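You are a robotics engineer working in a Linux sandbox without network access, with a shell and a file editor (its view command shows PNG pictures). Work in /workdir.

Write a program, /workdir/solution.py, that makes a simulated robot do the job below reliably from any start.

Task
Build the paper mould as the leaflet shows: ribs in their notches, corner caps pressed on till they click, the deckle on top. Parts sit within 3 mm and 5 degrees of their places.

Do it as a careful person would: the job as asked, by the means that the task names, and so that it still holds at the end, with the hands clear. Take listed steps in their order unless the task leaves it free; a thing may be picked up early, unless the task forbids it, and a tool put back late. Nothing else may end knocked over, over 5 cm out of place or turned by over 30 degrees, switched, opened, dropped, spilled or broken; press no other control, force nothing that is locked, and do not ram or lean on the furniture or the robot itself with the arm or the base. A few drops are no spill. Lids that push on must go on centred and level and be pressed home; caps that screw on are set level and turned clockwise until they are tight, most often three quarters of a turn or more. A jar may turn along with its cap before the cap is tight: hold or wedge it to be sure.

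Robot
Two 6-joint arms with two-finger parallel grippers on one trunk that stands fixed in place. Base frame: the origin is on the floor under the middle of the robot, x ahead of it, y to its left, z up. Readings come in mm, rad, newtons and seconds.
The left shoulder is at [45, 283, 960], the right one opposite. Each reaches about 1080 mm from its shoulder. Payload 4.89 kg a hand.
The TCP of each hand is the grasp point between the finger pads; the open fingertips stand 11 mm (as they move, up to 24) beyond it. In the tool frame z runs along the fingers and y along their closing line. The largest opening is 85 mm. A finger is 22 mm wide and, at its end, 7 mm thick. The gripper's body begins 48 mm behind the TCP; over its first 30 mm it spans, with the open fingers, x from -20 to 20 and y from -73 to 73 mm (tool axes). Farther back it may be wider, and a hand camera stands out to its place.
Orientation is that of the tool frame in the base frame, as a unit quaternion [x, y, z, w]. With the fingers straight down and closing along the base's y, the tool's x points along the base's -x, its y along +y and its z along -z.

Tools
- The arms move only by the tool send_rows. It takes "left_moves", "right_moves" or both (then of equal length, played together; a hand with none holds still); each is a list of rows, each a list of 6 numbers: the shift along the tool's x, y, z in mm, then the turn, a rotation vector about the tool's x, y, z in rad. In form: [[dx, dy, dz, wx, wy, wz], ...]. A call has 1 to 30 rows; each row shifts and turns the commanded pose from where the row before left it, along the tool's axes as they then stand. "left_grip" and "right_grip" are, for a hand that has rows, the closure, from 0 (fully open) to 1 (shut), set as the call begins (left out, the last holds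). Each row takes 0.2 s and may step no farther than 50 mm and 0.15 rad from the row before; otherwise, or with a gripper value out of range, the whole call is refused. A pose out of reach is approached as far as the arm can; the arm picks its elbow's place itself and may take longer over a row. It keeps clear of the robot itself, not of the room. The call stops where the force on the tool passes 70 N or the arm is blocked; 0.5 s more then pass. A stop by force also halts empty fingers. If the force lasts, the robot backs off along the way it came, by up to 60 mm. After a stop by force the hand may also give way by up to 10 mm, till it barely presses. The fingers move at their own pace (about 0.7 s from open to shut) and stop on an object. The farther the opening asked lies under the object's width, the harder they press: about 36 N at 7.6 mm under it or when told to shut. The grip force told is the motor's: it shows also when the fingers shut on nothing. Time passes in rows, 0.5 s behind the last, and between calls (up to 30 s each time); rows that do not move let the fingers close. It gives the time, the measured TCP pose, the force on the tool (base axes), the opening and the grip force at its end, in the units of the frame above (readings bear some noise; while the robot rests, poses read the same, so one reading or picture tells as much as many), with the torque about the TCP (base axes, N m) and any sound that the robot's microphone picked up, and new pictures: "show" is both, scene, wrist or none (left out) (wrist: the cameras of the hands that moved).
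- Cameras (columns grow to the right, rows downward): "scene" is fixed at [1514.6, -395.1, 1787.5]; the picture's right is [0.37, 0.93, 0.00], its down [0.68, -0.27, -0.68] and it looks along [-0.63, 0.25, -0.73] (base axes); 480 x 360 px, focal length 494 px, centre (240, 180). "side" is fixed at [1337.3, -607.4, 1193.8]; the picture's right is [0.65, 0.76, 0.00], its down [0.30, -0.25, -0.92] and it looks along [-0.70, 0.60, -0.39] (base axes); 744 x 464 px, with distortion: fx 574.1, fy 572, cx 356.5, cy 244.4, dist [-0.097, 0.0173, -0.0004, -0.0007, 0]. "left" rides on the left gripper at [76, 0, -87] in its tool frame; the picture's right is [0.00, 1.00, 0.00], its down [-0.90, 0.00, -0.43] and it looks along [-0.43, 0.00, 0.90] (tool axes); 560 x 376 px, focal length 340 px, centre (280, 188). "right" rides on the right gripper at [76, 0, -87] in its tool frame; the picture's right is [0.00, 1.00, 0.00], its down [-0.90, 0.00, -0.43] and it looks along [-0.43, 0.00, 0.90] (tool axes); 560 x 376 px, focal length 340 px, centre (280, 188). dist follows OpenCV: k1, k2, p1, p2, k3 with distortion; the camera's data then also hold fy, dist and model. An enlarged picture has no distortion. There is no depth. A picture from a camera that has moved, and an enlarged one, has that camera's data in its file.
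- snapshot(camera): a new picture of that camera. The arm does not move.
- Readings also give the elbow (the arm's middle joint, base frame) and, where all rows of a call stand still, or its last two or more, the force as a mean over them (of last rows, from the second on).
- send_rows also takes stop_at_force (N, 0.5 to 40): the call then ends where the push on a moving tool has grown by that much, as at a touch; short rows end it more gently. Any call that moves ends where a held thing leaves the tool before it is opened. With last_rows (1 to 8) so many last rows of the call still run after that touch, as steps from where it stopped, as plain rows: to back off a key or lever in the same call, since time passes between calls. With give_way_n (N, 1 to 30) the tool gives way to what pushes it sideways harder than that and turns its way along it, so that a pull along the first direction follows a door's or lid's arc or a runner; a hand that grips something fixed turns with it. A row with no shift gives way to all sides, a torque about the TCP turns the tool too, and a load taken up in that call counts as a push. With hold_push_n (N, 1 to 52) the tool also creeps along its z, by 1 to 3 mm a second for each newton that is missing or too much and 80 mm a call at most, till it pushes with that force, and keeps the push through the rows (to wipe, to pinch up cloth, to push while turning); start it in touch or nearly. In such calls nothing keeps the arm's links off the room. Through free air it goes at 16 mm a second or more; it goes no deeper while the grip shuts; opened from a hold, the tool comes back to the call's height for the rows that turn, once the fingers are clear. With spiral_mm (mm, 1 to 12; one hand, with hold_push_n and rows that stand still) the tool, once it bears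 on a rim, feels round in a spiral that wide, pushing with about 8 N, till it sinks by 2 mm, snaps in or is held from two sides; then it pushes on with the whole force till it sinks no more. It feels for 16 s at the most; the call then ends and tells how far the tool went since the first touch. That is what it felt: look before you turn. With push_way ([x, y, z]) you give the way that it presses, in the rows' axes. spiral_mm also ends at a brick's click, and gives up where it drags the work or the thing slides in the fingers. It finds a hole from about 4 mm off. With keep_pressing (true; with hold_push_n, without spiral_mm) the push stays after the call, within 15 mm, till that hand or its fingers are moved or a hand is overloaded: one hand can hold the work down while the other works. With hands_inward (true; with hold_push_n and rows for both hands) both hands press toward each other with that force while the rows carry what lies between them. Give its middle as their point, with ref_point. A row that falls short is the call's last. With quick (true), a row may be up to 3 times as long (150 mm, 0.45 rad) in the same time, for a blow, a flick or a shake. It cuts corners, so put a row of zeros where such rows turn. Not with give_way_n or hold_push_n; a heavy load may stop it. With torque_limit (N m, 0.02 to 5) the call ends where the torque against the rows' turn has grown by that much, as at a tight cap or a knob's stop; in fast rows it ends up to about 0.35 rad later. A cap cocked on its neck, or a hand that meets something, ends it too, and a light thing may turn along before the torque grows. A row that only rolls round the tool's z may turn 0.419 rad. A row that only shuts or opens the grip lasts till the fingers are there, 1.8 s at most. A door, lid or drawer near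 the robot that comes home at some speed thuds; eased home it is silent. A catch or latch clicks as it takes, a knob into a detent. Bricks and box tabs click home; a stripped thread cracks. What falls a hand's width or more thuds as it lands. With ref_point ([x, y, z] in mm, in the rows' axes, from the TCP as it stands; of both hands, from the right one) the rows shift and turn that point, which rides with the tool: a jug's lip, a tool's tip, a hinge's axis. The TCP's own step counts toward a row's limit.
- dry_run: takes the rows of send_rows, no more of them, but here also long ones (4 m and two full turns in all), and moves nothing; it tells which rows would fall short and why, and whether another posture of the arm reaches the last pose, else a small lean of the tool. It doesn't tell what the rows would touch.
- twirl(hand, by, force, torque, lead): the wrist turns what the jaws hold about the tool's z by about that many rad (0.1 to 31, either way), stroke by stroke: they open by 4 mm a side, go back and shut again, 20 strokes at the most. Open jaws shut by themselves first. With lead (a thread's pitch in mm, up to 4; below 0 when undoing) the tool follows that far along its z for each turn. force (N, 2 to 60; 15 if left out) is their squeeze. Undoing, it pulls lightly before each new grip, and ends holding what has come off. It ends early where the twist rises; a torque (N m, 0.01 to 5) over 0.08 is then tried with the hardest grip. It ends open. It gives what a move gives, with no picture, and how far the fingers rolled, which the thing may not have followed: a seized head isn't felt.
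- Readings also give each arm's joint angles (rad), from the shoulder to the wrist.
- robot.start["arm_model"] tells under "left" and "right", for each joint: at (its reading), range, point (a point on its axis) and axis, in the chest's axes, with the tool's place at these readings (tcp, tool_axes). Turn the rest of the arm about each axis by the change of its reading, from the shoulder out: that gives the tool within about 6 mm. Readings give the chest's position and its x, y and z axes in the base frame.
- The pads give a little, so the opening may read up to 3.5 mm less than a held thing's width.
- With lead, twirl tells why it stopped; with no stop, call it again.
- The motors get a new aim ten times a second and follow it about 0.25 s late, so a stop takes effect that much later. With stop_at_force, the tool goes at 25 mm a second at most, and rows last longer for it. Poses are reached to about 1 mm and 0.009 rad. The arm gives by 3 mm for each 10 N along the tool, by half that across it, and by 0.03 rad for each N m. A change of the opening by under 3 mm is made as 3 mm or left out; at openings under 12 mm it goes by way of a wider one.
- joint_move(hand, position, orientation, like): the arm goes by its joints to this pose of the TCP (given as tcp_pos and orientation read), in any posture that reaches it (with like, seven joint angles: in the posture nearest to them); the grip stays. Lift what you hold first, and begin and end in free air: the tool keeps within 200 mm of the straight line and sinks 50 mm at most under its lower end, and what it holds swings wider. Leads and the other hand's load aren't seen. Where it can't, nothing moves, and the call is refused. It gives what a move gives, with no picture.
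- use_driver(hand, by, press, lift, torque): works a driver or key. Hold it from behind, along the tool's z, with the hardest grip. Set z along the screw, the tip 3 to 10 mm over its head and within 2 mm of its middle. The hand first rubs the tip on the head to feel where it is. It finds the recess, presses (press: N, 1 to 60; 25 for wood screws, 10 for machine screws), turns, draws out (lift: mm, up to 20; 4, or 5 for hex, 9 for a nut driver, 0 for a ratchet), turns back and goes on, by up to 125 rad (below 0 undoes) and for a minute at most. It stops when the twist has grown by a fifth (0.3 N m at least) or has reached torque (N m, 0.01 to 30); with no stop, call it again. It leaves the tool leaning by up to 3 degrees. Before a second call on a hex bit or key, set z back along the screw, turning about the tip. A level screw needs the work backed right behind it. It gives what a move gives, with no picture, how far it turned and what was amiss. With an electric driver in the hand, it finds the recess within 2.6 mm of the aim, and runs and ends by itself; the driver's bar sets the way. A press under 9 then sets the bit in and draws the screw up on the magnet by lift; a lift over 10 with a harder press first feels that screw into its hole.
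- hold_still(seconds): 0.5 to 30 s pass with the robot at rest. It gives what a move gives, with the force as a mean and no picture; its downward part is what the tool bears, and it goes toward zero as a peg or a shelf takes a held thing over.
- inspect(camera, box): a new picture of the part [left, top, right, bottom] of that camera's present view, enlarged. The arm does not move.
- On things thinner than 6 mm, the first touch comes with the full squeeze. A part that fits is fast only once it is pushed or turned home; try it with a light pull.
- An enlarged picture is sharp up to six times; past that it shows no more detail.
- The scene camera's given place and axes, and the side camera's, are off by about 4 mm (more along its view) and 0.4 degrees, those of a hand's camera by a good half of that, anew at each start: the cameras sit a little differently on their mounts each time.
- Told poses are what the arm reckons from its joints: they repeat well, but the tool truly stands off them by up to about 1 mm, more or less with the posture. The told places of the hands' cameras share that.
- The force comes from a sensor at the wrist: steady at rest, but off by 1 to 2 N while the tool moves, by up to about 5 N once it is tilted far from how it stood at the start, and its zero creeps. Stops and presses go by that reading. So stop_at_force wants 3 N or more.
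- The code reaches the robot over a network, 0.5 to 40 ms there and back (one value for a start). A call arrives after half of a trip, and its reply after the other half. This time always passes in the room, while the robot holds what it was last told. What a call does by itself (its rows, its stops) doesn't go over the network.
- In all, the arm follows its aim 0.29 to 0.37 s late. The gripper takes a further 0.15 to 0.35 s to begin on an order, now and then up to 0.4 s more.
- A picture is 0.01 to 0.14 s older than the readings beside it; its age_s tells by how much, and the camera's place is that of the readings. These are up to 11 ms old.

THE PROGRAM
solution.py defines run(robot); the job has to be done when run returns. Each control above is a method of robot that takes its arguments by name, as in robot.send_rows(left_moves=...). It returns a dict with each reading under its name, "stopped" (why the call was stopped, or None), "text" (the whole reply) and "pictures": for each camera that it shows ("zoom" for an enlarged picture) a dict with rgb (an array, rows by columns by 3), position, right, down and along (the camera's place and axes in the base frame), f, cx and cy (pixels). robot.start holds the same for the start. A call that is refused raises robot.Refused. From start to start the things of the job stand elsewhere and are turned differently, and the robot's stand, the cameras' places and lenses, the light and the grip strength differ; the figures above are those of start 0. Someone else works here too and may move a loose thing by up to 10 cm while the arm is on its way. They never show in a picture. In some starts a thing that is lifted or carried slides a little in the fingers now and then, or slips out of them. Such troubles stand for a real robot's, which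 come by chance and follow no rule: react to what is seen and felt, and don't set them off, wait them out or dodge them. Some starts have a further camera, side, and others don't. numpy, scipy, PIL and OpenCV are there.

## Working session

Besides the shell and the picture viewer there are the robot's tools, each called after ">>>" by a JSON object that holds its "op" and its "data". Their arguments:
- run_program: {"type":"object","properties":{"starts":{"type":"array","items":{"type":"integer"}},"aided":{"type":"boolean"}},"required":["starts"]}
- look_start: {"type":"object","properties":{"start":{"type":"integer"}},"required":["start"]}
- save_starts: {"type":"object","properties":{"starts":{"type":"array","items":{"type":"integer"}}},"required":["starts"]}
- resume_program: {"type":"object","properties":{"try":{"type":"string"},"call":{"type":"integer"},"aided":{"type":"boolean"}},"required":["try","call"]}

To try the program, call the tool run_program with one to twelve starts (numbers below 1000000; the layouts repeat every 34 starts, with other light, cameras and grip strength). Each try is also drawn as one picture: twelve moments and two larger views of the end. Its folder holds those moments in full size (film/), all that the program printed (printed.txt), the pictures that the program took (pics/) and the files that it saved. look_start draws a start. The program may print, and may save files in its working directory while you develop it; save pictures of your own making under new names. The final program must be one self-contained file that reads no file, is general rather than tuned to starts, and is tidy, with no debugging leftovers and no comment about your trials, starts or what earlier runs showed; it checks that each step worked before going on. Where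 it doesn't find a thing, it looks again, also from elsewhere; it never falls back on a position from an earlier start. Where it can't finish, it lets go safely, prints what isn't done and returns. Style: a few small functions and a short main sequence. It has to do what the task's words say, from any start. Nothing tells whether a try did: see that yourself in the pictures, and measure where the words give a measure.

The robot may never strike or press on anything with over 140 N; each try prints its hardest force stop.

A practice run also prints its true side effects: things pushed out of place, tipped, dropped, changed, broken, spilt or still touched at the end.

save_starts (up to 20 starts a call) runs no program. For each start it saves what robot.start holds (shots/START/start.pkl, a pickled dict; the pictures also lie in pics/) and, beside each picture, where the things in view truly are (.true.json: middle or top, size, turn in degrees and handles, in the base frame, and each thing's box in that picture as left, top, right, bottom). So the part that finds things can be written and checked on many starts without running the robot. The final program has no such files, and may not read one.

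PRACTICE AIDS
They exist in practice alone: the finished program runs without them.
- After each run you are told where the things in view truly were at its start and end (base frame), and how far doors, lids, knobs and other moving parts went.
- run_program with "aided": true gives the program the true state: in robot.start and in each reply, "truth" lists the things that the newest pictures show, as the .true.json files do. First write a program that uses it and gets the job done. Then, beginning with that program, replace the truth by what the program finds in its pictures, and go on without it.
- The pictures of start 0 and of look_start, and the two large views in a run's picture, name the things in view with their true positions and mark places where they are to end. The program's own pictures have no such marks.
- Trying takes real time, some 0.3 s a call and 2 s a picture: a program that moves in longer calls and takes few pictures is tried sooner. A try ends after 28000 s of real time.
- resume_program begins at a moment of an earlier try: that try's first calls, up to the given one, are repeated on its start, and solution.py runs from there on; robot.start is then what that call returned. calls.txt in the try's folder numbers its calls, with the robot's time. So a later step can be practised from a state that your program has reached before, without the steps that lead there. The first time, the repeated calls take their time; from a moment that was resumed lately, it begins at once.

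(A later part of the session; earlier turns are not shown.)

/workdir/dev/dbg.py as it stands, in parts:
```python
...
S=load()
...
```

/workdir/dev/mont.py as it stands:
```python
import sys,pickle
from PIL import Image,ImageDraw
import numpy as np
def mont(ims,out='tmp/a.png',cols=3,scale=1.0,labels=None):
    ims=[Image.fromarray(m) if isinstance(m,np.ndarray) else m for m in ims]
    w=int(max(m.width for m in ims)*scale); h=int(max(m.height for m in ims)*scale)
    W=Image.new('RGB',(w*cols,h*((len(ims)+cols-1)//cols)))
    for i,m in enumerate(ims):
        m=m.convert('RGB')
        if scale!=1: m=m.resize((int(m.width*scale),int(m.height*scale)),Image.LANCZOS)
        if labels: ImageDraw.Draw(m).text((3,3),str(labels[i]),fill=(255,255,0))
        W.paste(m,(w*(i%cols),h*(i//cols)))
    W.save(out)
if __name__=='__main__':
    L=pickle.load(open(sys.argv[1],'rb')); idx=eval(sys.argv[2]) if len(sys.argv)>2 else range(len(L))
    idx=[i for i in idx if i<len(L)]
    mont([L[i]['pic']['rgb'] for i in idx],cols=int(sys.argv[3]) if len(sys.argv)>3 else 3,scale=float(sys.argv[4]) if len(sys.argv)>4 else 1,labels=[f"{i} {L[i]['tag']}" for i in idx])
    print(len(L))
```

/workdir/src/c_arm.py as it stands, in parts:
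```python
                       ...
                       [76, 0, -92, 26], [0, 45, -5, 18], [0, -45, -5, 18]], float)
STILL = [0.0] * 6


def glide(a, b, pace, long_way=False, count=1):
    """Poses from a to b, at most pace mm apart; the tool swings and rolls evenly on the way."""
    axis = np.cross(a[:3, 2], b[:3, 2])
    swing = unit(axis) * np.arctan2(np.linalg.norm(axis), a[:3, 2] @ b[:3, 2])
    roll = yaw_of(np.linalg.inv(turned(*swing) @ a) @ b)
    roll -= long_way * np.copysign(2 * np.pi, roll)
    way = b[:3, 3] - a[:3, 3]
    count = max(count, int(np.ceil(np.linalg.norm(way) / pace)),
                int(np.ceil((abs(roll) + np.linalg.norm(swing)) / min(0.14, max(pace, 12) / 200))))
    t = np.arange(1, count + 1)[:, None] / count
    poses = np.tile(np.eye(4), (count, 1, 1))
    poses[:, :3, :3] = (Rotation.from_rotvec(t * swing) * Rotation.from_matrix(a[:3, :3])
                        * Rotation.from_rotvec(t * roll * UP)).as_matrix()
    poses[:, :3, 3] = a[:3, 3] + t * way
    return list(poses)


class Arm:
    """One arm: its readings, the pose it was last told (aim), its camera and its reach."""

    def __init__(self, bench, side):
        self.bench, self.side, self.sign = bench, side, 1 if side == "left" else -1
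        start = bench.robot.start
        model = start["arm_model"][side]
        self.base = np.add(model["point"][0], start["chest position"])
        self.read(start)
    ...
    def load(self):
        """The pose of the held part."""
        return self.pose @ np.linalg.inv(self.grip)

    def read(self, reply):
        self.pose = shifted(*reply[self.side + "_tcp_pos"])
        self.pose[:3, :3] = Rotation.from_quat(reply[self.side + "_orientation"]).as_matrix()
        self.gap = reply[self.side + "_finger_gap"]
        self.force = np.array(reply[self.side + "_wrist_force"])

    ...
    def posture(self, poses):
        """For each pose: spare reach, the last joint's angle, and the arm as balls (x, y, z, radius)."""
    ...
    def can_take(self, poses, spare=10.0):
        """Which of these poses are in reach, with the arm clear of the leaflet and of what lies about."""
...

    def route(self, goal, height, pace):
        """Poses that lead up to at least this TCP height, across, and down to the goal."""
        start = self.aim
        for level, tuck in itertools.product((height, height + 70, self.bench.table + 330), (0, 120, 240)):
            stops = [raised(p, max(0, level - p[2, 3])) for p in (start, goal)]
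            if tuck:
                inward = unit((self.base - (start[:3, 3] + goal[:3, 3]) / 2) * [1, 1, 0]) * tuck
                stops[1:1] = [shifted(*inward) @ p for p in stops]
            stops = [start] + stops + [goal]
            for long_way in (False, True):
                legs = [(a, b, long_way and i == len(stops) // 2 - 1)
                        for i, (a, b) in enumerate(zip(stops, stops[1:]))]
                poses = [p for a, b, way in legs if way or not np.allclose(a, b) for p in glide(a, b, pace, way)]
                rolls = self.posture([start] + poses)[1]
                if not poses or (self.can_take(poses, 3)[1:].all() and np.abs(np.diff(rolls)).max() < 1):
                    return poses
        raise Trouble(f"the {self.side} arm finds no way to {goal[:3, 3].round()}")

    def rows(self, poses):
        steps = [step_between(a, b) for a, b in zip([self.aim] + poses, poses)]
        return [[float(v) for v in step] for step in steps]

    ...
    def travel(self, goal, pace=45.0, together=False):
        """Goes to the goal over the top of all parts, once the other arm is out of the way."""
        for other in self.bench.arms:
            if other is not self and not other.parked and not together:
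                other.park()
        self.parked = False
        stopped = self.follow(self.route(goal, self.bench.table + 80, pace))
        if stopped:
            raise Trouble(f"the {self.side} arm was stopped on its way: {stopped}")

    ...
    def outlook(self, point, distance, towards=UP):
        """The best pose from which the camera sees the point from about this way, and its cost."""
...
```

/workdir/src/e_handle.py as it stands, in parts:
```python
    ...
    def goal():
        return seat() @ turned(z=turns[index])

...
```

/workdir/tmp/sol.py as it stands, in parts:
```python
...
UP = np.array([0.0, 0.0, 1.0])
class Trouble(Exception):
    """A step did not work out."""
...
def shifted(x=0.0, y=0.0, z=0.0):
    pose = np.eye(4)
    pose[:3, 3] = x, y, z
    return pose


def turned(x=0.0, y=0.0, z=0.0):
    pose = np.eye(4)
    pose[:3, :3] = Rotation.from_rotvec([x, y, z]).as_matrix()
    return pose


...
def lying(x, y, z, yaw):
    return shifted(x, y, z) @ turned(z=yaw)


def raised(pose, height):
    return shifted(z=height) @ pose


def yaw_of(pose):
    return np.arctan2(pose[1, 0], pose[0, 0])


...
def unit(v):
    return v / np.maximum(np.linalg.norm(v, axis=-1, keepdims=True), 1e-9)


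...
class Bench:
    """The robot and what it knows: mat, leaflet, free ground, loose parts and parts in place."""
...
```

```bash
cd /workdir && cut -c1-260 runs/013_start0/log.txt | head -70; echo ------; cut -c1-260 runs/013_start3/log.txt | head -70
```

```text
#20 workplace 0.81 648.00 20.00 0.00 (0.55 706.00 228.00 0.13)
#45 calibration 0.88 P[649.9  19.8 739.3][-0.   0.   0.1] ([0.53 3.32 -5.78|0 -1 -0.6] [1.70 -1.55 3.18|-7 -5 -0.9])
#45 trials screen 0.92/0.83 0.67/0.34 0.64/0.29
#45 trials deckle 0.93/0.77 0.50/0.27 0.49/0.30
#45 trials side rail 0.93/0.79 0.78/0.90 0.61/0.55 0.55/0.54
#45 trials end rail 0.80/0.83 0.72/0.84 0.53/0.24
#45 trials rib 0.92/0.88 0.92/0.98 0.89/0.69 0.76/0.67 0.53/0.30 0.50/0.96
#45 trials cap 0.94/0.68 0.93/0.63 0.75/0.59 0.75/0.68 0.68/0.00 0.63/0.00
#45 loose (<screen [350.2  85.9 757.5] -5.2> <deckle [912.4  69.1 740.2] -0.4> <side rail [649.4 -50.2 740.7] 0.1> <side rail [ 685.1 -174.3  740.8] -178.4> <end rail [ 425.8 -101.7  741.2] -89.9> <end rail [ 489.9 -113.2  741.6] -75.1> <rib [ 637.3 -122.   73
#49 label (0.19 0.11) v49
#52 label (0.05 0.06) v52
#52 aside <rib [746.1 102.1 739.6] -71.7> P[701.9 147.8 739.3][ 0.   0.  -4.2] right P[-0.   0.  26.5][180.   0. 180.]
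#54 refit <rib [745.7 102.2 739.7] -71.7> 0.97 (v54)
#58 gripped <rib [745.7 102.2 739.7] -71.7> 8.00 [0.26 0.22 -0.65|2 3 0.7]
#61 held <rib [701.6 149.2 755.7] -4.0> 0.93 [0.21 0.48 0.03|-0 0 1.6] (v61)
#62 lowered -1.61 stopped in row 13 (right hand): the force on the tool changed by as much as was asked; the commanded pose now lies on the row's line, as far along as the tool got [ 0.3 -0.4 -0.5] [-0.04 1.70 -1.61|2 -1 2.2]
#66 refit <rib [702.1 149.5 738.9] -3.9> 0.99 (v66)
#66 aside <cap [656.1  -4.  740.5] -0.0> P[ 733.9 -108.2  739.3][ 0.  0. -0.] right P[-0.  -0.  26.5][-180.    0. -150.]
#68 refit <cap [656.   -4.5 740.5] -0.0> 1.00 (v68)
#72 gripped <cap [656.   -4.5 740.5] -0.0> 12.70 [0.47 -0.92 0.29|1 2 -2.5]
#75 held <cap [ 732.9 -108.7  754.1] 0.1> 0.95 [-0.32 0.37 0.04|0 0 -0.0] (v75)
#76 lowered -0.56 None [-0.6 -0.5  2.8] [-0.15 -0.43 -0.56|-1 -0 2.4]
#80 refit <cap [ 733.5 -108.8  739.2] 0.1> 1.00 (v80)
#80 aside <cap [621.2  68.  740.4] 0.0> P[493.9  35.8 739.3][0. 0. 0.] right P[-0.  -0.  26.5][-180.    0. -150.]
#82 refit <cap [620.9  67.8 740.4] 0.0> 1.00 (v82)
#86 gripped <cap [620.9  67.8 740.4] 0.0> 12.70 [0.26 -0.60 -0.98|1 2 -2.2]
#89 held <cap [494.2  35.7 755.5] 0.1> 0.77 [0.67 0.80 0.13|-0 -0 -0.0] (v89)
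#90 lowered -1.74 None [0.4 0.3 0. ] [0.35 -0.01 -1.74|-1 -1 2.2]
#94 refit <cap [492.9  35.1 739.2] 0.1> 1.00 (v94)
#94 fit in labelled side rail right P[-0.  0. 31.][180.   0. 180.]
#96 refit <side rail [649.4 -48.9 742.3] 0.1> 0.91 (v96)
#100 gripped <side rail [649.4 -48.9 742.3] 0.1> 22.00 [-0.13 -0.84 -1.05|2 0 0.1]
#103 held <side rail [650.  -49.5 797.8] 0.1> 1.00 [-0.28 0.45 0.04|-0 -3 0.4] (v103)
#104 settle 0 [0.18 0.68 -0.00|0 0 -1.3] 1.61
#106 held <side rail [649.8 -49.9 750.2] 0.1> 1.00 [-0.00 -0.03 0.01|-1 -1 -0.1] (v105 v106)
#106 align 0 [0.18 0.68 -0.00|0 0 -0.6] 1.48
#107 settle 1 [-0.28 -0.45 -0.00|0 0 0.8] 1.06
#108 settle 2 [0.11 -0.08 -0.00|0 0 0.8] 0.32
#110 held <side rail [649.8 -49.2 750.3] 0.0> 1.00 [-0.00 -0.01 0.01|-1 -0 0.2] (v109 v110)
#110 align 2 [0.15 -0.05 -0.00|0 0 0.9] 0.39
#111 lowered 1.32 stopped in row 8 (right hand): the force on the tool changed by as much as was asked; the commanded pose now lies on the row's line, as far along as the tool got [-0.9 -0.8 -0.1] [0.42 0.08 1.32|-0 1 -2.6]
#115 placed labelled side rail 0.79 [0.90 0.04 0.08|-0 -0 -2.2] (v115)
#115 fit in plain side rail right P[ 0. -0. 31.][180.   0.  -0.]
#117 refit <side rail [ 684.1 -173.9  740.4] -178.2> 0.99 (v117)
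#120 TROUBLE the fingers met something on the way to the side rail
#141 trials screen 0.86/0.87 0.60/0.35 0.59/0.38
#141 trials deckle 0.95/0.85 0.52/0.40 0.50/0.39
#141 trials side rail 0.86/0.78 0.69/0.67 0.60/0.48
#141 trials end rail 0.94/0.87 0.82/0.89
#141 trials rib 0.86/0.99 0.78/0.78 0.68/0.98 0.62/0.92 0.60/0.75
#141 trials cap 0.78/0.89 0.67/0.90 0.49/0.53 0.48/0.32 0.48/0.36 0.46/0.67
#152 CRASH Traceback (most recent call last):   File "solution.py", line 1271, in run     do_step(bench, name, kind, seat)     ~~~~~~~^^^^^^^^^^^^^^^^^^^^^^^^^   File "solution.py", line 1252, in do_step     (lay_screen if kind == "screen" else fit_in)(bench, 
#152 end None 239.18 19.48
------
#20 workplace 0.78 698.00 -30.00 0.00 (0.52 584.00 160.00 -0.13)
#45 calibration 0.99 P[699.  -30.2 738.4][0. 0. 0.] ([-0.43 0.73 -4.05|-4 3 -2.3] [1.50 1.94 -1.07|2 1 -3.1])
#45 trials screen 0.92/0.99 0.67/0.38 0.67/0.46
#45 trials deckle 0.91/0.86 0.47/0.46
#45 trials side rail 0.92/0.82 0.80/0.95 0.64/0.48 0.62/0.54
#45 trials end rail 0.84/0.95 0.82/0.91 0.49/0.16 0.49/0.15
#45 trials rib 0.93/0.76 0.91/0.85 0.84/0.77 0.83/0.88
#45 trials cap 0.88/0.93 0.88/1.00 0.85/0.89 0.80/0.75 0.47/0.34 0.47/0.44
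#45 loose (<screen [410.6  31.5 756. ] -2.9> <deckle [1005.4   47.2  738.6] 19.5> <side rail [ 693.8 -195.8  738.7] -178.0> <side rail [ 699.4 -100.2  740.6] 0.1> <end rail [ 530.2 -150.4  739.8] -89.2> <end rail [ 457.2 -158.   740.3] 81.3> <rib [1082.7 -202.
#49 label (0.05 0.05) v49
#52 label (0.19 0.11) v52
#52 aside <rib [628.9   1.9 740.8] -62.1> P[639.   97.8 738.4][0.  0.  5.4] right P[-17.    0.   26.5][180.   0. 180.]
#54 refit <rib [629.1   1.6 740.7] -62.1> 1.00 (v54)
#58 gripped <rib [629.1   1.6 740.7] -62.1> 7.90 [-0.14 -0.07 0.45|3 -2 3.7]
#61 held <rib [638.8  97.2 753.3] 5.0> 0.99 [-0.42 -0.48 -0.05|0 -1 -1.4] (v61)
#62 lowered 0.16 stopped in row 12 (right hand): the force on the tool changed by as much as was asked; the commanded pose now lies on the row's line, as far along as the tool got [-1.2 -0.5  0.8] [-0.53 -0.52 0.16|-4 -1 -8.0]
#66 refit <rib [639.1  97.7 738.1] 5.1> 0.98 (v66)
#66 aside <rib [754.5 -21.1 740.1] -34.0> P[863.  -62.2 738.4][  0.   0. -79.] right P[-0.   0.  26.5][180.   0. 180.]
#68 refit <rib [754.  -22.  740.1] -34.0> 0.99 (v68)
#72 gripped <rib [754.  -22.  740.1] -34.0> 7.90 [-0.18 0.69 0.49|1 2 -5.7]
#75 held <rib [863.7 -61.5 752.6] -78.7> 0.97 [0.39 -0.29 -0.12|-0 -2 1.5] (v75)
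#76 lowered -0.36 stopped in row 12 (right hand): the force on the tool changed by as much as was asked; the commanded pose now lies on the row's line, as far along as the tool got [-1.6 -0.3  0.8] [-0.39 0.82 -0.36|3 -1 5.6]
#80 refit <rib [863.5 -61.8 737.9] -78.7> 0.99 (v80)
#80 fit in labelled side rail right P[-0.  0. 31.][180.   0. 180.]
#82 refit <side rail [699.2 -99.4 741.5] 0.0> 0.91 (v82)
#86 gripped <side rail [699.2 -99.4 741.5] 0.0> 22.00 [0.37 0.22 -0.17|-4 -0 4.5]
#88 STOPPED stopped in row 3 (right hand): the held thing left the tool; the commanded pose is now the measured one
#88 TROUBLE the right arm was stopped on its way: stopped in row 3 (right hand): the held thing left the tool; the commanded pose is now the measured one
#109 trials screen 0.89/0.99 0.61/0.35 0.61/0.33
#109 trials deckle 0.90/0.90 0.49/0.48 0.47/0.48
#109 trials side rail 0.94/0.84 0.87/0.89 0.70/0.63 0.65/0.49
#109 trials end rail 0.93/0.87 0.89/0.94
#109 trials rib 0.92/0.98 0.92/0.91 0.90/0.81 0.84/0.83 0.70/1.00
#109 trials cap 0.83/0.74 0.61/0.36 0.55/0.92 0.54/0.26 0.52/0.35 0.50/0.29
#120 CRASH Traceback (most recent call last):   File "solution.py", line 1271, in run     do_step(bench, name, kind, seat)     ~~~~~~~^^^^^^^^^^^^^^^^^^^^^^^^^   File "solution.py", line 1252, in do_step     (lay_screen if kind == "screen" else fit_in)(bench, 
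#120 end None 201.42 18.99
```

```bash
cd /workdir && ls shots/0 shots/0/pics; python3 - <<'E'
import json,glob
t=json.load(open('shots/0/pics/000_scene.true.json'))
print(type(t)); 
for x in (t if isinstance(t,list) else t.items()): print(str(x)[:260])
E
ls runs dev tmp | head -120
```

```text
shots/0:
pics
start.pkl

shots/0/pics:
000_left.json
000_left.png
000_left.true.json
000_right.json
000_right.png
000_right.true.json
000_scene.json
000_scene.png
000_scene.true.json
000_side.json
000_side.png
000_side.true.json
<class 'dict'>
('time_s', 0.0)
('things', [{'name': 'labelled side rail', 'centre': [650.0, -49.0, 759.0], 'size': [210.0, 22.0, 34.0], 'yaw': 0.0, 'tilt': 0, 'foot_top_z': [742.0, 776.0], 'box': [223, 161, 258, 219]}, {'name': 'plain side rail', 'centre': [685.0, -174.0, 757.0], 'size': [2
dev:
base.py
build.sh
calls.py
dbg.py
mont.py
p1.py
p2.py
p3.py
p4.py
p5.py
p6.py
rec.py
rv.py
sv.py
t1.py
t2.py
t3.py
t4.py
t5.py
wrap.py

runs:
003_start4
004_start4
005_start0
006_start0
007_start0
008_start0
009_start3
010_start35
010_start36
010_start38
010_start42
010_start45
010_start49
010_start54
010_start55
010_start59
010_start63
010_start66
010_start67
011_start0
012_start0
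013_start0
013_start3

tmp:
a.png
b.png
found.pkl
sol.py
```

```bash
cd /workdir && cat dev/calls.py dev/rv.py dev/dbg.py; python3 dev/calls.py 013_start0 'range(116,122)' t | cut -c1-700; python3 dev/calls.py 013_start3 'range(84,90)' t | cut -c1-700
```

```text
from rv import *
log,dump=rec(sys.argv[1])
for i in eval(sys.argv[2]):
    n,kw,r=log[i]
    sides=[s for s in('left','right') if s+'_moves' in kw] or ([kw['camera']] if kw.get('camera') in('left','right') else ['left','right'])
    print(i,n,{k:(len(v) if 'moves' in k else v) for k,v in kw.items()},r.get('t'),*[f"{s[0]} {r.get(s+'_tcp_pos')} F{r.get(s+'_wrist_force')} T{r.get(s+'_wrist_torque')} gap {r.get(s+'_finger_gap')} {r.get(s+'_gripper_force')}" for s in sides],(r.get('stopped') or '')[:70])
    if len(sys.argv)>3: print(r['text'])
"""python3 dev/rv.py RUN ids [cols scale]: draws recorded views with the model overlaid"""
from dbg import *
S.DEBUG=lambda *a:None
class A: pass
def rec(run):
    return pickle.load(open(glob.glob(f'/workdir/runs/{run}*/rec.pkl')[0],'rb'))
def pic(log,i):
    p=dict(list(log[i][2]['pictures'].values())[0]); p['rgb']=cv2.imdecode(p['rgb'],1); return p
def view(log,dump,i):
    for tag,vs,things in dump[::-1]:
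        for id,side,tool,gap,mount in vs:
            if id==i:
                a=A(); a.pose,a.gap,a.mount,a.side=tool,gap,mount,side
                return S.View(pic(log,i),a),[S.Thing(*t) for t in things],tag
    return None,None,None
if __name__=='__main__':
    log,dump=rec(sys.argv[1]); ims=[]; lab=[]
    for i in eval(sys.argv[2]+','):
        v,T,tag=view(log,dump,abs(i))
        ims.append(pic(log,abs(i))['rgb'] if v is None or i<0 else draw(v,T,T)); lab.append(f'{i} {tag}')
    mont(ims,cols=int(sys.argv[3]) if len(sys.argv)>3 else 3,scale=float(sys.argv[4]) if len(sys.argv)>4 else 1,labels=lab)
import sys,pickle,glob,os
sys.path.insert(0,'/workdir/dev')
from mont import mont
def load(*names):
    src=''.join(open(f).read() for f in sorted(glob.glob('/workdir/src/*.py')))
    open('/workdir/tmp/sol.py','w').write(src)
    sys.path.insert(0,'/workdir/tmp')
    import sol
    return sol
S=load()
import numpy as np, cv2
np.set_printoptions(precision=2,suppress=True,linewidth=200)
def draw(view,things,others=(),k=1,fingers=False):
    im=cv2.resize(np.clip(view.rgb,0,255).astype(np.uint8),None,fx=k,fy=k,interpolation=cv2.INTER_CUBIC)
    for t in things:
        for e in S.edges_in([t],[view],others):
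            e.measure(0.5); off,w=e.nearest()
            px=(view.project(S.apply(t.pose,e.points))+0.5)*k-0.5
            for p,o,ww in zip(px,off,w):
                ok=ww>0.2 and abs(o)<max(0.9,0.35*e.scale)
                cv2.circle(im,(int(p[0]*16),int(p[1]*16)),12,(0,255,0) if ok else (255,0,255),-1,cv2.LINE_AA,4)
    if fingers:
        sh=S.Shape(list(S.finger_boxes(view.gap)))
        for p in (view.project(S.apply(view.tool,sh.edges[:,:3]))+0.5)*k-0.5:
            if abs(p).max()<3000: cv2.circle(im,(int(p[0]*16),int(p[1]*16)),8,(0,255,255),-1,cv2.LINE_AA,4)
    return im
116 send_rows {'right_moves': 3} 174.2 r [684.9, -174.4, 835.8] F[0.0, -0.3, -0.1] T[0.05, 0.02, -0.01] gap 84.7 0.0 
t: 174.2
left_tcp_pos: [328.8, 499.4, 1109.1]
left_orientation: [0.002, 1.0, 0.001, 0.001]
left_wrist_force: [-0.2, 0.0, -0.4]
left_wrist_torque: [-0.02, -0.02, 0.0]
left_finger_gap: 85.1
left_gripper_force: 0.0
left_joint angles: [-0.785, -0.611, 0.0, 2.072, 1.463, 1.571, -0.789]
left_elbow: [-107.1, 243.0, 1308.0]
right_tcp_pos: [684.9, -174.4, 835.8]
right_orientation: [-0.018, 1.0, -0.001, 0.0]
right_wrist_force: [0.0, -0.3, -0.1]
right_wrist_torque: [0.05, 0.02, -0.01]
right_finger_gap: 84.7
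right_gripper_force: 0.0
right_joint angles: [0.175, 0.606, 0.0, 1.597, 2.204, 1.573, 0.136]
right_elbow: [297.1, -370.9, 1308.9]
right joints allow a turn about the tool's z of: [2.793, -3.142]
chest position: [0.1, -0.0, 959.9]
chest axes: [[1.0, -0.0001, 0.0], [0.0001, 1.0, -0.0001], [0.0, 0.0001, 1.0]]
117 snapshot {'camera': 'right'} None r None FNone TNone gap None None 
taken
118 send_rows {'right_moves': 1, 'right_grip': 0.6235294117647059} 175.6 r [684.9, -174.4, 835.9] F[0.0, -0.3, 0.0] T[0.03, 0.02, -0.01] gap 32.5 0.0 
t: 175.6
left_tcp_pos: [328.7, 499.5, 1109.1]
left_orientation: [0.002, 1.0, 0.001, 0.001]
left_wrist_force: [0.0, -0.4, -0.3]
left_mean force: [-0.16, -0.24, -0.17]
left_wrist_torque: [0.02, -0.01, 0.0]
left_finger_gap: 85.1
left_gripper_force: 0.1
left_joint angles: [-0.785, -0.611, 0.0, 2.072, 1.463, 1.571, -0.789]
left_elbow: [-107.1, 243.0, 1308.0]
right_tcp_pos: [684.9, -174.4, 835.9]
right_orientation: [-0.018, 1.0, 0.0, 0.0]
right_wrist_force: [0.0, -0.3, 0.0]
right_mean force: [0.13, -0.23, 0.06]
right_wrist_torque: [0.03, 0.02, -0.01]
right_finger_gap: 32.5
right_gripper_force: 0.0
right_joint angles: [0.175, 0.606, 0.0, 1.599, 2.203, 1.571, 0.136]
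right_elbow: [297.0, -371.0, 1310.1]
right joints allow a turn about the tool's z of: [2.793, -3.142]
chest position: [0.1, -0.0, 959.9]
chest axes: [[1.0, 0.0, 0.0], [0.0, 1.0, 0.0], [0.0, 0.0, 1.0]]
119 send_rows {'right_moves': 2} 176.7 r [683.9, -173.7, 810.8] F[-0.3, 0.1, 0.4] T[0.0, -0.02, 0.0] gap 32.5 0.0 
t: 176.7
left_tcp_pos: [328.7, 499.5, 1109.1]
left_orientation: [0.002, 1.0, 0.001, 0.001]
left_wrist_force: [-0.3, -0.1, -0.1]
left_wrist_torque: [0.0, -0.06, -0.01]
left_finger_gap: 85.1
left_gripper_force: 0.0
left_joint angles: [-0.785, -0.611, 0.0, 2.072, 1.463, 1.571, -0.789]
left_elbow: [-107.1, 243.0, 1308.0]
right_tcp_pos: [683.9, -173.7, 810.8]
right_orientation: [-0.018, 1.0, 0.0, 0.0]
right_wrist_force: [-0.3, 0.1, 0.4]
right_wrist_torque: [0.0, -0.02, 0.0]
right_finger_gap: 32.5
right_gripper_force: 0.0
right_joint angles: [0.175, 0.641, 0.0, 1.616, 2.255, 1.571, 0.138]
right_elbow: [308.8, -369.1, 1301.0]
right joints allow a turn about the tool's z of: [2.793, -3.142]
chest position: [0.1, -0.0, 959.9]
chest axes: [[1.0, 0.0, 0.0], [0.0, 1.0, 0.0], [0.0, 0.0, 1.0]]
120 send_rows {'right_moves': 8, 'stop_at_force': 7} 178.7 r [684.0, -173.8, 785.0] F[0.4, -0.3, 0.1] T[0.02, 0.06, -0.01] gap 32.5 0.0 stopped in row 7 (right hand): the force on the tool changed by as muc
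t: 178.7
left_tcp_pos: [328.7, 499.5, 1109.1]
left_orientation: [0.002, 1.0, 0.001, 0.001]
left_wrist_force: [-0.1, 0.0, -0.4]
left_wrist_torque: [-0.01, -0.02, 0.01]
left_finger_gap: 85.1
left_gripper_force: 0.2
left_joint angles: [-0.785, -0.611, 0.0, 2.072, 1.463, 1.571, -0.789]
left_elbow: [-107.1, 243.0, 1308.0]
right_tcp_pos: [684.0, -173.8, 785.0]
right_orientation: [-0.018, 1.0, 0.001, 0.0]
right_wrist_force: [0.4, -0.3, 0.1]
right_wrist_torque: [0.02, 0.06, -0.01]
right_finger_gap: 32.5
right_gripper_force: 0.0
right_joint angles: [0.175, 0.679, 0.0, 1.628, 2.307, 1.569, 0.138]
right_elbow: [321.9, -367.0, 1291.1]
right joints allow a turn about the tool's z of: [2.793, -3.142]
chest position: [0.1, -0.0, 959.9]
chest axes: [[1.0, 0.0, 0.0], [0.0, 1.0, 0.0], [0.0, 0.0, 1.0]]
stopped in row 7 (right hand): the force on the tool changed by as much as was asked; the commanded pose now lies on the row's line, as far along as the tool got
121 send_rows {'right_moves': 1, 'right_grip': 0.5} 179.9 r [683.9, -173.9, 785.0] F[0.1, -0.3, 0.1] T[0.03, 0.02, -0.01] gap 42.4 0.1 
t: 179.9
left_tcp_pos: [328.7, 499.5, 1109.1]
left_orientation: [0.002, 1.0, 0.001, 0.001]
left_wrist_force: [-0.1, -0.2, -0.5]
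left_mean force: [-0.09, -0.09, -0.34]
left_wrist_torque: [0.01, -0.02, 0.01]
left_finger_gap: 85.1
left_gripper_force: 0.3
left_joint angles: [-0.785, -0.611, 0.0, 2.072, 1.463, 1.571, -0.789]
left_elbow: [-107.1, 243.0, 1308.0]
right_tcp_pos: [683.9, -173.9, 785.0]
right_orientation: [-0.018, 1.0, 0.0, 0.0]
right_wrist_force: [0.1, -0.3, 0.1]
right_mean force: [0.23, -0.2, 0.14]
right_wrist_torque: [0.03, 0.02, -0.01]
right_finger_gap: 42.4
right_gripper_force: 0.1
right_joint angles: [0.175, 0.679, 0.0, 1.628, 2.307, 1.571, 0.138]
right_elbow: [321.9, -367.0, 1291.1]
right joints allow a turn about the tool's z of: [2.793, -3.142]
chest position: [0.1, -0.0, 959.9]
chest axes: [[1.0, 0.0, 0.0], [0.0, 1.0, 0.0], [0.0, 0.0, 1.0]]
84 send_rows {'right_moves': 2} 138.8 r [698.4, -99.2, 812.7] F[-1.3, 0.0, 0.6] T[0.02, -0.17, -0.02] gap 32.0 0.1 
t: 138.8
left_tcp_pos: [328.4, 499.7, 1108.5]
left_orientation: [-0.003, 1.0, 0.0, 0.0]
left_wrist_force: [0.6, -0.2, 0.4]
left_wrist_torque: [0.01, 0.09, 0.0]
left_finger_gap: 85.3
left_gripper_force: 0.1
left_joint angles: [-0.789, -0.611, 0.0, 2.073, 1.463, 1.571, -0.784]
left_elbow: [-107.2, 242.3, 1307.9]
right_tcp_pos: [698.4, -99.2, 812.7]
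right_orientation: [0.003, 1.0, 0.002, 0.0]
right_wrist_force: [-1.3, 0.0, 0.6]
right_wrist_torque: [0.02, -0.17, -0.02]
right_finger_gap: 32.0
right_gripper_force: 0.1
right_joint angles: [0.276, 0.721, 0.0, 1.463, 2.183, 1.567, 0.281]
right_elbow: [328.0, -337.3, 1280.1]
right joints allow a turn about the tool's z of: [2.793, -3.316]
chest position: [0.1, -0.2, 959.8]
chest axes: [[1.0, 0.0, 0.0001], [0.0, 1.0, 0.0], [-0.0001, 0.0, 1.0]]
85 send_rows {'right_moves': 8, 'stop_at_force': 7} 141.0 r [698.7, -99.2, 772.6] F[-1.6, -0.1, 0.6] T[0.02, -0.23, 0.01] gap 32.0 0.2 
t: 141.0
left_tcp_pos: [328.4, 499.7, 1108.5]
left_orientation: [-0.003, 1.0, 0.0, 0.0]
left_wrist_force: [0.4, 0.0, 0.5]
left_wrist_torque: [-0.01, 0.06, 0.0]
left_finger_gap: 85.3
left_gripper_force: 0.1
left_joint angles: [-0.789, -0.611, 0.0, 2.073, 1.463, 1.571, -0.784]
left_elbow: [-107.2, 242.3, 1307.9]
right_tcp_pos: [698.7, -99.2, 772.6]
right_orientation: [0.003, 1.0, 0.002, 0.0]
right_wrist_force: [-1.6, -0.1, 0.6]
right_wrist_torque: [0.02, -0.23, 0.01]
right_finger_gap: 32.0
right_gripper_force: 0.2
right_joint angles: [0.276, 0.778, 0.0, 1.478, 2.257, 1.567, 0.281]
right_elbow: [345.1, -331.9, 1263.0]
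right joints allow a turn about the tool's z of: [2.793, -3.316]
chest position: [0.1, -0.2, 959.8]
chest axes: [[1.0, 0.0, 0.0], [0.0, 1.0, 0.0], [0.0, 0.0, 1.0]]
86 send_rows {'right_moves': 1, 'right_grip': 1.0} 142.4 r [698.8, -99.2, 772.7] F[-1.9, -0.4, 0.9] T[0.07, -0.28, 0.01] gap 22.0 41.0 
t: 142.4
left_tcp_pos: [328.5, 499.7, 1108.5]
left_orientation: [-0.003, 1.0, 0.0, 0.0]
left_wrist_force: [0.2, -0.3, 0.3]
left_mean force: [0.37, -0.21, 0.27]
left_wrist_torque: [0.02, 0.04, 0.0]
left_finger_gap: 85.3
left_gripper_force: 0.0
left_joint angles: [-0.789, -0.611, 0.0, 2.073, 1.463, 1.571, -0.784]
left_elbow: [-107.2, 242.3, 1307.9]
right_tcp_pos: [698.8, -99.2, 772.7]
right_orientation: [0.002, 1.0, 0.002, 0.0]
right_wrist_force: [-1.9, -0.4, 0.9]
right_mean force: [-1.62, -0.13, 0.82]
right_wrist_torque: [0.07, -0.28, 0.01]
right_finger_gap: 22.0
right_gripper_force: 41.0
right_joint angles: [0.276, 0.778, 0.0, 1.478, 2.257, 1.567, 0.279]
right_elbow: [345.1, -331.9, 1263.0]
right joints allow a turn about the tool's z of: [2.793, -3.316]
chest position: [0.1, -0.2, 959.8]
chest axes: [[1.0, 0.0, 0.0], [0.0, 1.0, 0.0], [0.0, 0.0, 1.0]]
87 send_rows {'right_moves': 2} 143.5 r [698.7, -99.5, 786.9] F[-1.0, -0.3, -0.4] T[0.05, -0.15, -0.01] gap 22.0 40.1 
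t: 143.5
left_tcp_pos: [328.5, 499.7, 1108.5]
left_orientation: [-0.003, 1.0, 0.0, 0.0]
left_wrist_force: [0.0, -0.1, 0.3]
left_wrist_torque: [0.0, 0.0, -0.01]
left_finger_gap: 85.3
left_gripper_force: 0.0
left_joint angles: [-0.789, -0.611, 0.0, 2.073, 1.463, 1.571, -0.784]
left_elbow: [-107.2, 242.3, 1307.9]
right_tcp_pos: [698.7, -99.5, 786.9]
right_orientation: [0.003, 1.0, 0.002, 0.0]
right_wrist_force: [-1.0, -0.3, -0.4]
right_wrist_torque: [0.05, -0.15, -0.01]
right_finger_gap: 22.0
right_gripper_force: 40.1
right_joint angles: [0.276, 0.757, 0.0, 1.473, 2.231, 1.567, 0.281]
right_elbow: [339.0, -334.0, 1268.9]
right joints allow a turn about the tool's z of: [2.793, -3.316]
chest position: [0.1, -0.2, 959.8]
chest axes: [[1.0, 0.0, 0.0], [0.0, 1.0, 0.0], [0.0, 0.0, 1.0]]
88 send_rows {'right_moves': 3} 145.0 r [698.8, -98.7, 827.2] F[-1.4, 0.1, 0.8] T[0.0, -0.2, -0.01] gap 0.0 32.3 stopped in row 3 (right hand): the held thing left the tool; the comma
t: 145.0
left_tcp_pos: [328.5, 499.7, 1108.5]
left_orientation: [-0.003, 1.0, 0.0, 0.0]
left_wrist_force: [0.3, -0.3, 0.3]
left_wrist_torque: [0.03, 0.05, -0.01]
left_finger_gap: 85.3
left_gripper_force: 0.0
left_joint angles: [-0.789, -0.611, 0.0, 2.073, 1.463, 1.571, -0.784]
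left_elbow: [-107.2, 242.3, 1307.9]
right_tcp_pos: [698.8, -98.7, 827.2]
right_orientation: [0.003, 1.0, 0.002, 0.0]
right_wrist_force: [-1.4, 0.1, 0.8]
right_wrist_torque: [0.0, -0.2, -0.01]
right_finger_gap: 0.0
right_gripper_force: 32.3
right_joint angles: [0.276, 0.702, 0.0, 1.45, 2.154, 1.567, 0.281]
right_elbow: [322.1, -339.1, 1285.0]
right joints allow a turn about the tool's z of: [2.793, -3.316]
chest position: [0.1, -0.2, 959.8]
chest axes: [[1.0, 0.0, 0.0], [0.0, 1.0, 0.0], [0.0, 0.0, 1.0]]
stopped in row 3 (right hand): the held thing left the tool; the commanded pose is now the measured one
89 send_rows {'right_moves': 1, 'right_grip': 0.8823529411764706} 146.2 r [698.8, -98.7, 827.2] F[-1.5, 0.2, 0.5] T[-0.03, -0.22, -0.02] gap 10.1 0.0 
t: 146.2
left_tcp_pos: [328.5, 499.7, 1108.5]
left_orientation: [-0.003, 1.0, 0.0, 0.0]
left_wrist_force: [0.3, 0.0, 0.3]
left_mean force: [0.37, -0.19, 0.27]
left_wrist_torque: [-0.01, 0.05, 0.0]
left_finger_gap: 85.3
left_gripper_force: 0.0
left_joint angles: [-0.789, -0.611, 0.0, 2.073, 1.463, 1.571, -0.784]
left_elbow: [-107.2, 242.3, 1307.9]
right_tcp_pos: [698.8, -98.7, 827.2]
right_orientation: [0.003, 1.0, 0.002, 0.0]
right_wrist_force: [-1.5, 0.2, 0.5]
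right_mean force: [-1.61, -0.04, 0.74]
right_wrist_torque: [-0.03, -0.22, -0.02]
right_finger_gap: 10.1
right_gripper_force: 0.0
right_joint angles: [0.276, 0.702, 0.0, 1.45, 2.154, 1.567, 0.281]
right_elbow: [322.0, -337.9, 1285.0]
right joints allow a turn about the tool's z of: [2.793, -3.316]
chest position: [0.1, -0.2, 959.8]
chest axes: [[1.0, 0.0, 0.0], [0.0, 1.0, 0.0], [0.0, 0.0, 1.0]]
```

```bash
cd /workdir && cat > dev/lay.py <<'E'
import json,glob,numpy as np
def truth(k):
    T={}
    for f in glob.glob(f'/workdir/shots/{k%34}/pics/*.true.json'):
        for t in json.load(open(f))['things']: T[t['name']]=t
    return T
if __name__=='__main__':
    print(list(truth(0)))
    for k in range(34):
        T=truth(k); m=[t for n,t in T.items() if 'mat' in n][0]; l=T.get('labelled side rail')
        print(k,m['centre'],m['yaw'],l and (np.subtract(l['centre'],m['centre']).round(1),l['yaw']),len(T), end=' | ' if k%2==0 else '\n')
E
python3 dev/lay.py; ls runs/013_start0 runs/013_start0/film; python3 dev/rv.py 013_start0 '117,-117,115' 3 1
```

```text
['labelled side rail', 'plain side rail', 'end rail', 'mould rib', 'wire screen', 'deckle frame', 'corner cap', 'mould leaflet']
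runs/013_start0:
calls.txt
film
film.png
log.txt
pics
printed.txt
rec.pkl
solution.py

runs/013_start0/film:
00_0s.png
01_19s.png
02_33s.png
03_51s.png
04_69s.png
05_98s.png
06_110s.png
07_131s.png
08_154s.png
09_184s.png
10_208s.png
11_239s.pngTraceback (most recent call last):
  File "/workdir/dev/lay.py", line 10, in <module>
    T=truth(k); m=[t for n,t in T.items() if 'mat' in n][0]; l=T.get('labelled side rail')
                  ~~~~~~~~~~~~~~~~~~~~~~~~~~~~~~~~~~~~~~^^^
IndexError: list index out of range
```

View /workdir/tmp/a.png

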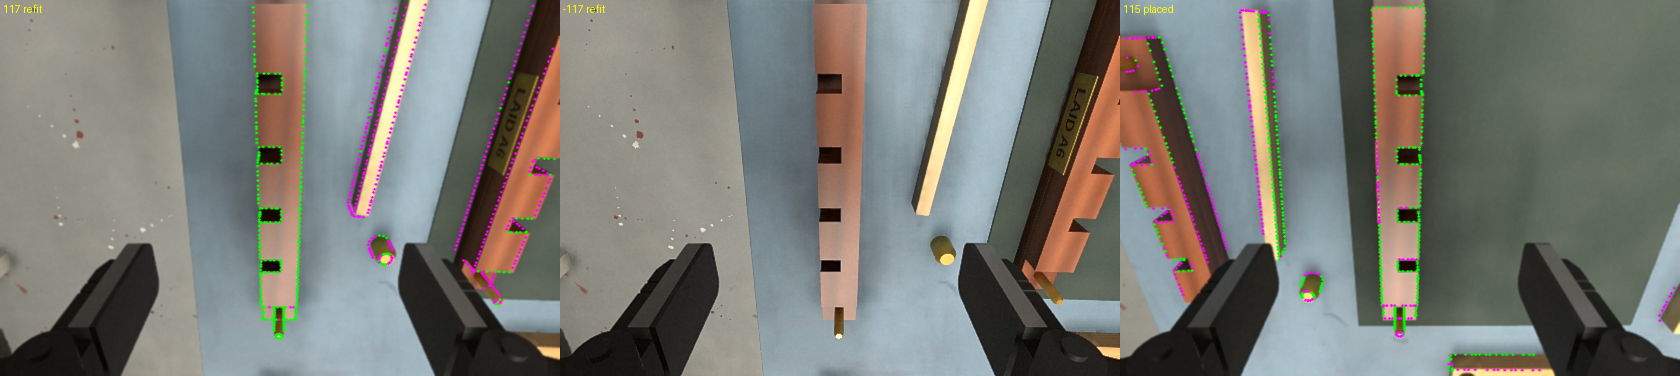

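```bash
cd /workdir && cat > dev/lay.py <<'E'
import json,glob,numpy as np
def truth(k):
    T={}
    for f in glob.glob(f'/workdir/shots/{k%34}/pics/*.true.json'):
        for t in json.load(open(f))['things']: T[(t['name'],*np.round(t['centre']))]=t
    return list(T.values())
if __name__=='__main__':
    for k in range(34):
        T=truth(k); l=[t for t in T if t['name']=='labelled side rail'][0]
        print(k,l['centre'],l['yaw'],len(T), end=' | ' if k%3<2 else '\n')
E
python3 dev/lay.py; ls runs/00[3-7]*/ | head -60
```

```text
0 [650.0, -49.0, 759.0] 0.0 15 | 1 [611.0, -94.0, 758.0] -3.0 15 | 2 [701.0, -79.0, 759.0] -158.0 15
3 [700.0, -99.0, 759.0] 0.0 15 | 4 [689.0, 56.0, 759.0] -136.0 15 | 5 [750.0, 1.0, 759.0] 0.0 15
6 [600.0, -49.0, 759.0] 0.0 15 | 7 [721.0, 69.0, 759.0] 90.0 15 | 8 [672.0, -147.0, 758.0] 11.0 14
9 [681.0, 55.0, 759.0] -109.0 15 | 10 [768.0, -4.0, 759.0] -96.0 15 | 11 [628.0, 15.0, 759.0] -9.0 15
12 [650.0, -49.0, 759.0] 0.0 15 | 13 [622.0, -98.0, 759.0] 169.0 15 | 14 [648.0, 5.0, 759.0] -3.0 15
15 [604.0, -144.0, 759.0] 0.0 15 | 16 [705.0, 193.0, 759.0] 92.0 15 | 17 [600.0, -99.0, 759.0] 0.0 15
18 [584.0, 55.0, 759.0] -20.0 15 | 19 [601.0, -41.0, 759.0] -3.0 15 | 20 [711.0, 124.0, 759.0] 94.0 14
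21 [620.0, -163.0, 757.0] 180.0 15 | 22 [650.0, 1.0, 759.0] 0.0 12 | 23 [695.0, 26.0, 759.0] 178.0 15
24 [650.0, -149.0, 759.0] 0.0 15 | 25 [574.0, -13.0, 759.0] -83.0 15 | 26 [600.0, -99.0, 759.0] 0.0 15
27 [583.0, 23.0, 759.0] 9.0 15 | 28 [603.0, -84.0, 759.0] 1.0 15 | 29 [600.0, -210.0, 757.0] 2.0 15
30 [653.0, -44.0, 759.0] 0.0 15 | 31 [700.0, -99.0, 759.0] 0.0 15 | 32 [633.0, -83.0, 759.0] -178.0 16
33 [649.0, -47.0, 759.0] -2.0 14 | runs/003_start4/:
calls.txt
film
film.png
pics
printed.txt
solution.py

runs/004_start4/:
pics

runs/005_start0/:
calls.txt
film
film.png
log.pkl
pics
printed.txt
solution.py

runs/006_start0/:
calls.txt
film
film.png
log.pkl
pics
printed.txt
solution.py

runs/007_start0/:
calls.txt
film
film.png
pics
printed.txt
rec.pkl
solution.py
```

```bash
cd /workdir && python3 - <<'E'
import re
p='src/c_arm.py'; s=open(p).read()
a=s.index('def glide('); b=s.index('class Arm')
s=s[:a]+'''def glide(a, b, pace, long_way=False, count=1):
    """Poses from a to b, at most pace mm apart; the tool tilts and turns about the upright evenly on the way."""
    change = b @ np.linalg.inv(a)
    axis = np.cross(UP, change[:3, 2])
    tilt = unit(axis) * np.arctan2(np.linalg.norm(axis), change[2, 2])
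    turn = yaw_of(turned(*-tilt) @ change)
    tilt = tilt @ turned(z=turn)[:3, :3]
    turn -= long_way * np.copysign(2 * np.pi, turn)
    way = b[:3, 3] - a[:3, 3]
    count = max(count, int(np.ceil(np.linalg.norm(way) / pace)),
                int(np.ceil((abs(turn) + np.linalg.norm(tilt)) / min(0.14, max(pace, 12) / 200))))
    t = np.arange(1, count + 1)[:, None] / count
    poses = np.tile(np.eye(4), (count, 1, 1))
    poses[:, :3, :3] = (Rotation.from_rotvec(t * turn * UP) * Rotation.from_rotvec(t * tilt)
                        * Rotation.from_matrix(a[:3, :3])).as_matrix()
    poses[:, :3, 3] = a[:3, 3] + t * way
    return list(poses)


'''+s[b:]
a=s.index('    def route('); b=s.index('    def rows(')
s=s[:a]+'''    def leg(self, a, b, pace, long_way=False):
        """The poses from a to b, or None if the arm cannot pass through them."""
        if np.allclose(a, b) and not long_way:
            return []
        poses = glide(a, b, pace, long_way)
        smooth = np.abs(np.diff(self.posture([a] + poses)[1])).max() < 1
        return poses if smooth and self.can_take(poses, 3).all() else None

    def stops_over(self, pose):
        """The pose lifted over the top of all parts, and further stops that are higher or nearer the shoulder."""
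        top = raised(pose, max(0, self.bench.table + TRAVEL_HEIGHT - pose[2, 3]))
        inward = unit((self.base - top[:3, 3]) * [1, 1, 0])
        stops = [shifted(*tuck * inward + rise * UP) @ top for rise in (0, 80, 250) for tuck in (0, 120, 260, -120)]
        return top, [stop for stop in stops if self.leg(top, stop, 45.0) is not None]

    def route(self, goal, pace):
        """Poses that lead up, across and down to the goal, by the shortest way that the arm can take."""
        (first, outs), (last, ins) = self.stops_over(self.aim), self.stops_over(goal)
        ways = [([first, a, b, last], long_way) for a in outs for b in ins for long_way in (False, True)]
        ways.sort(key=lambda way: np.linalg.norm(np.diff(way[0], axis=0)[:, :3, 3], axis=1).sum() + 150 * way[1])
        for (_, a, b, _), long_way in ways:
            across = self.leg(a, b, pace, long_way)
            if across is not None:
                ends = [glide(p, q, pace) if not np.allclose(p, q) else []
                        for p, q in ((self.aim, first), (first, a), (b, last), (last, goal))]
                return ends[0] + ends[1] + across + ends[2] + ends[3]
        raise Trouble(f"the {self.side} arm finds no way to {goal[:3, 3].round()}")

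'''+s[b:]
s=s.replace("self.route(goal, self.bench.table + 80, pace)","self.route(goal, pace)")
s=s.replace("STILL = [0.0] * 6\n","TRAVEL_HEIGHT = 80.0\n")
open(p,'w').write(s)
E
cat > dev/fake.py <<'E'
"""a bench without robot, from the truth of a layout"""
from dbg import *
from lay import truth
S.DEBUG=lambda *a:None
KIND={'labelled side rail':'side rail','plain side rail':'side rail','end rail':'end rail','mould rib':'rib','wire screen':'screen','deckle frame':'deckle','corner cap':'cap'}
class R: pass
def bench(k):
    r=R(); r.start=pickle.load(open(f'/workdir/shots/{k}/start.pkl','rb'))
    return S.Bench(r)
E
cat > dev/t6.py <<'E'
from fake import *
import time
b=bench(0); b.leaflet=S.lying(600,160,740,-0.13)
rng=np.random.default_rng(0); bad=0;n=0;t0=time.time()
for arm in b.arms:
    park=S.shifted(330,arm.sign*500,b.table+370)@S.FINGERS_DOWN
    P=[]
    while len(P)<60:
        arm.aim=park if not P else P[-1]
        pose,c=arm.outlook(np.array([rng.uniform(280,1100),rng.uniform(-260,260),740]),rng.choice([200,300,400,460]))
        if np.isfinite(c): P.append(pose)
    for i,p in enumerate(P):
        for a,g in ((p,park),(park,p),(P[i-1],p)):
            arm.aim=a; n+=1
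            try:
                r=arm.route(g,45.); rows=np.array(arm.rows(r)); assert np.allclose(r[-1],g,atol=1e-6); assert np.linalg.norm(rows[:,3:],axis=1).max()<0.15
            except S.Trouble: bad+=1; print(arm.side,a[:3,3],a[:3,2],g[:3,3],g[:3,2],arm.posture([a,g])[:2])
print(bad,n,time.time()-t0)
E
cd dev && python3 t6.py
```

```text
left [ 964.26  276.56 1081.26] [ 0.5   0.09 -0.86] [984.9  289.93 826.44] [ 0.09 -0.5  -0.86] (array([60.02, 20.51]), array([ 2.56, -2.01]))
1 360 6.901398181915283
```

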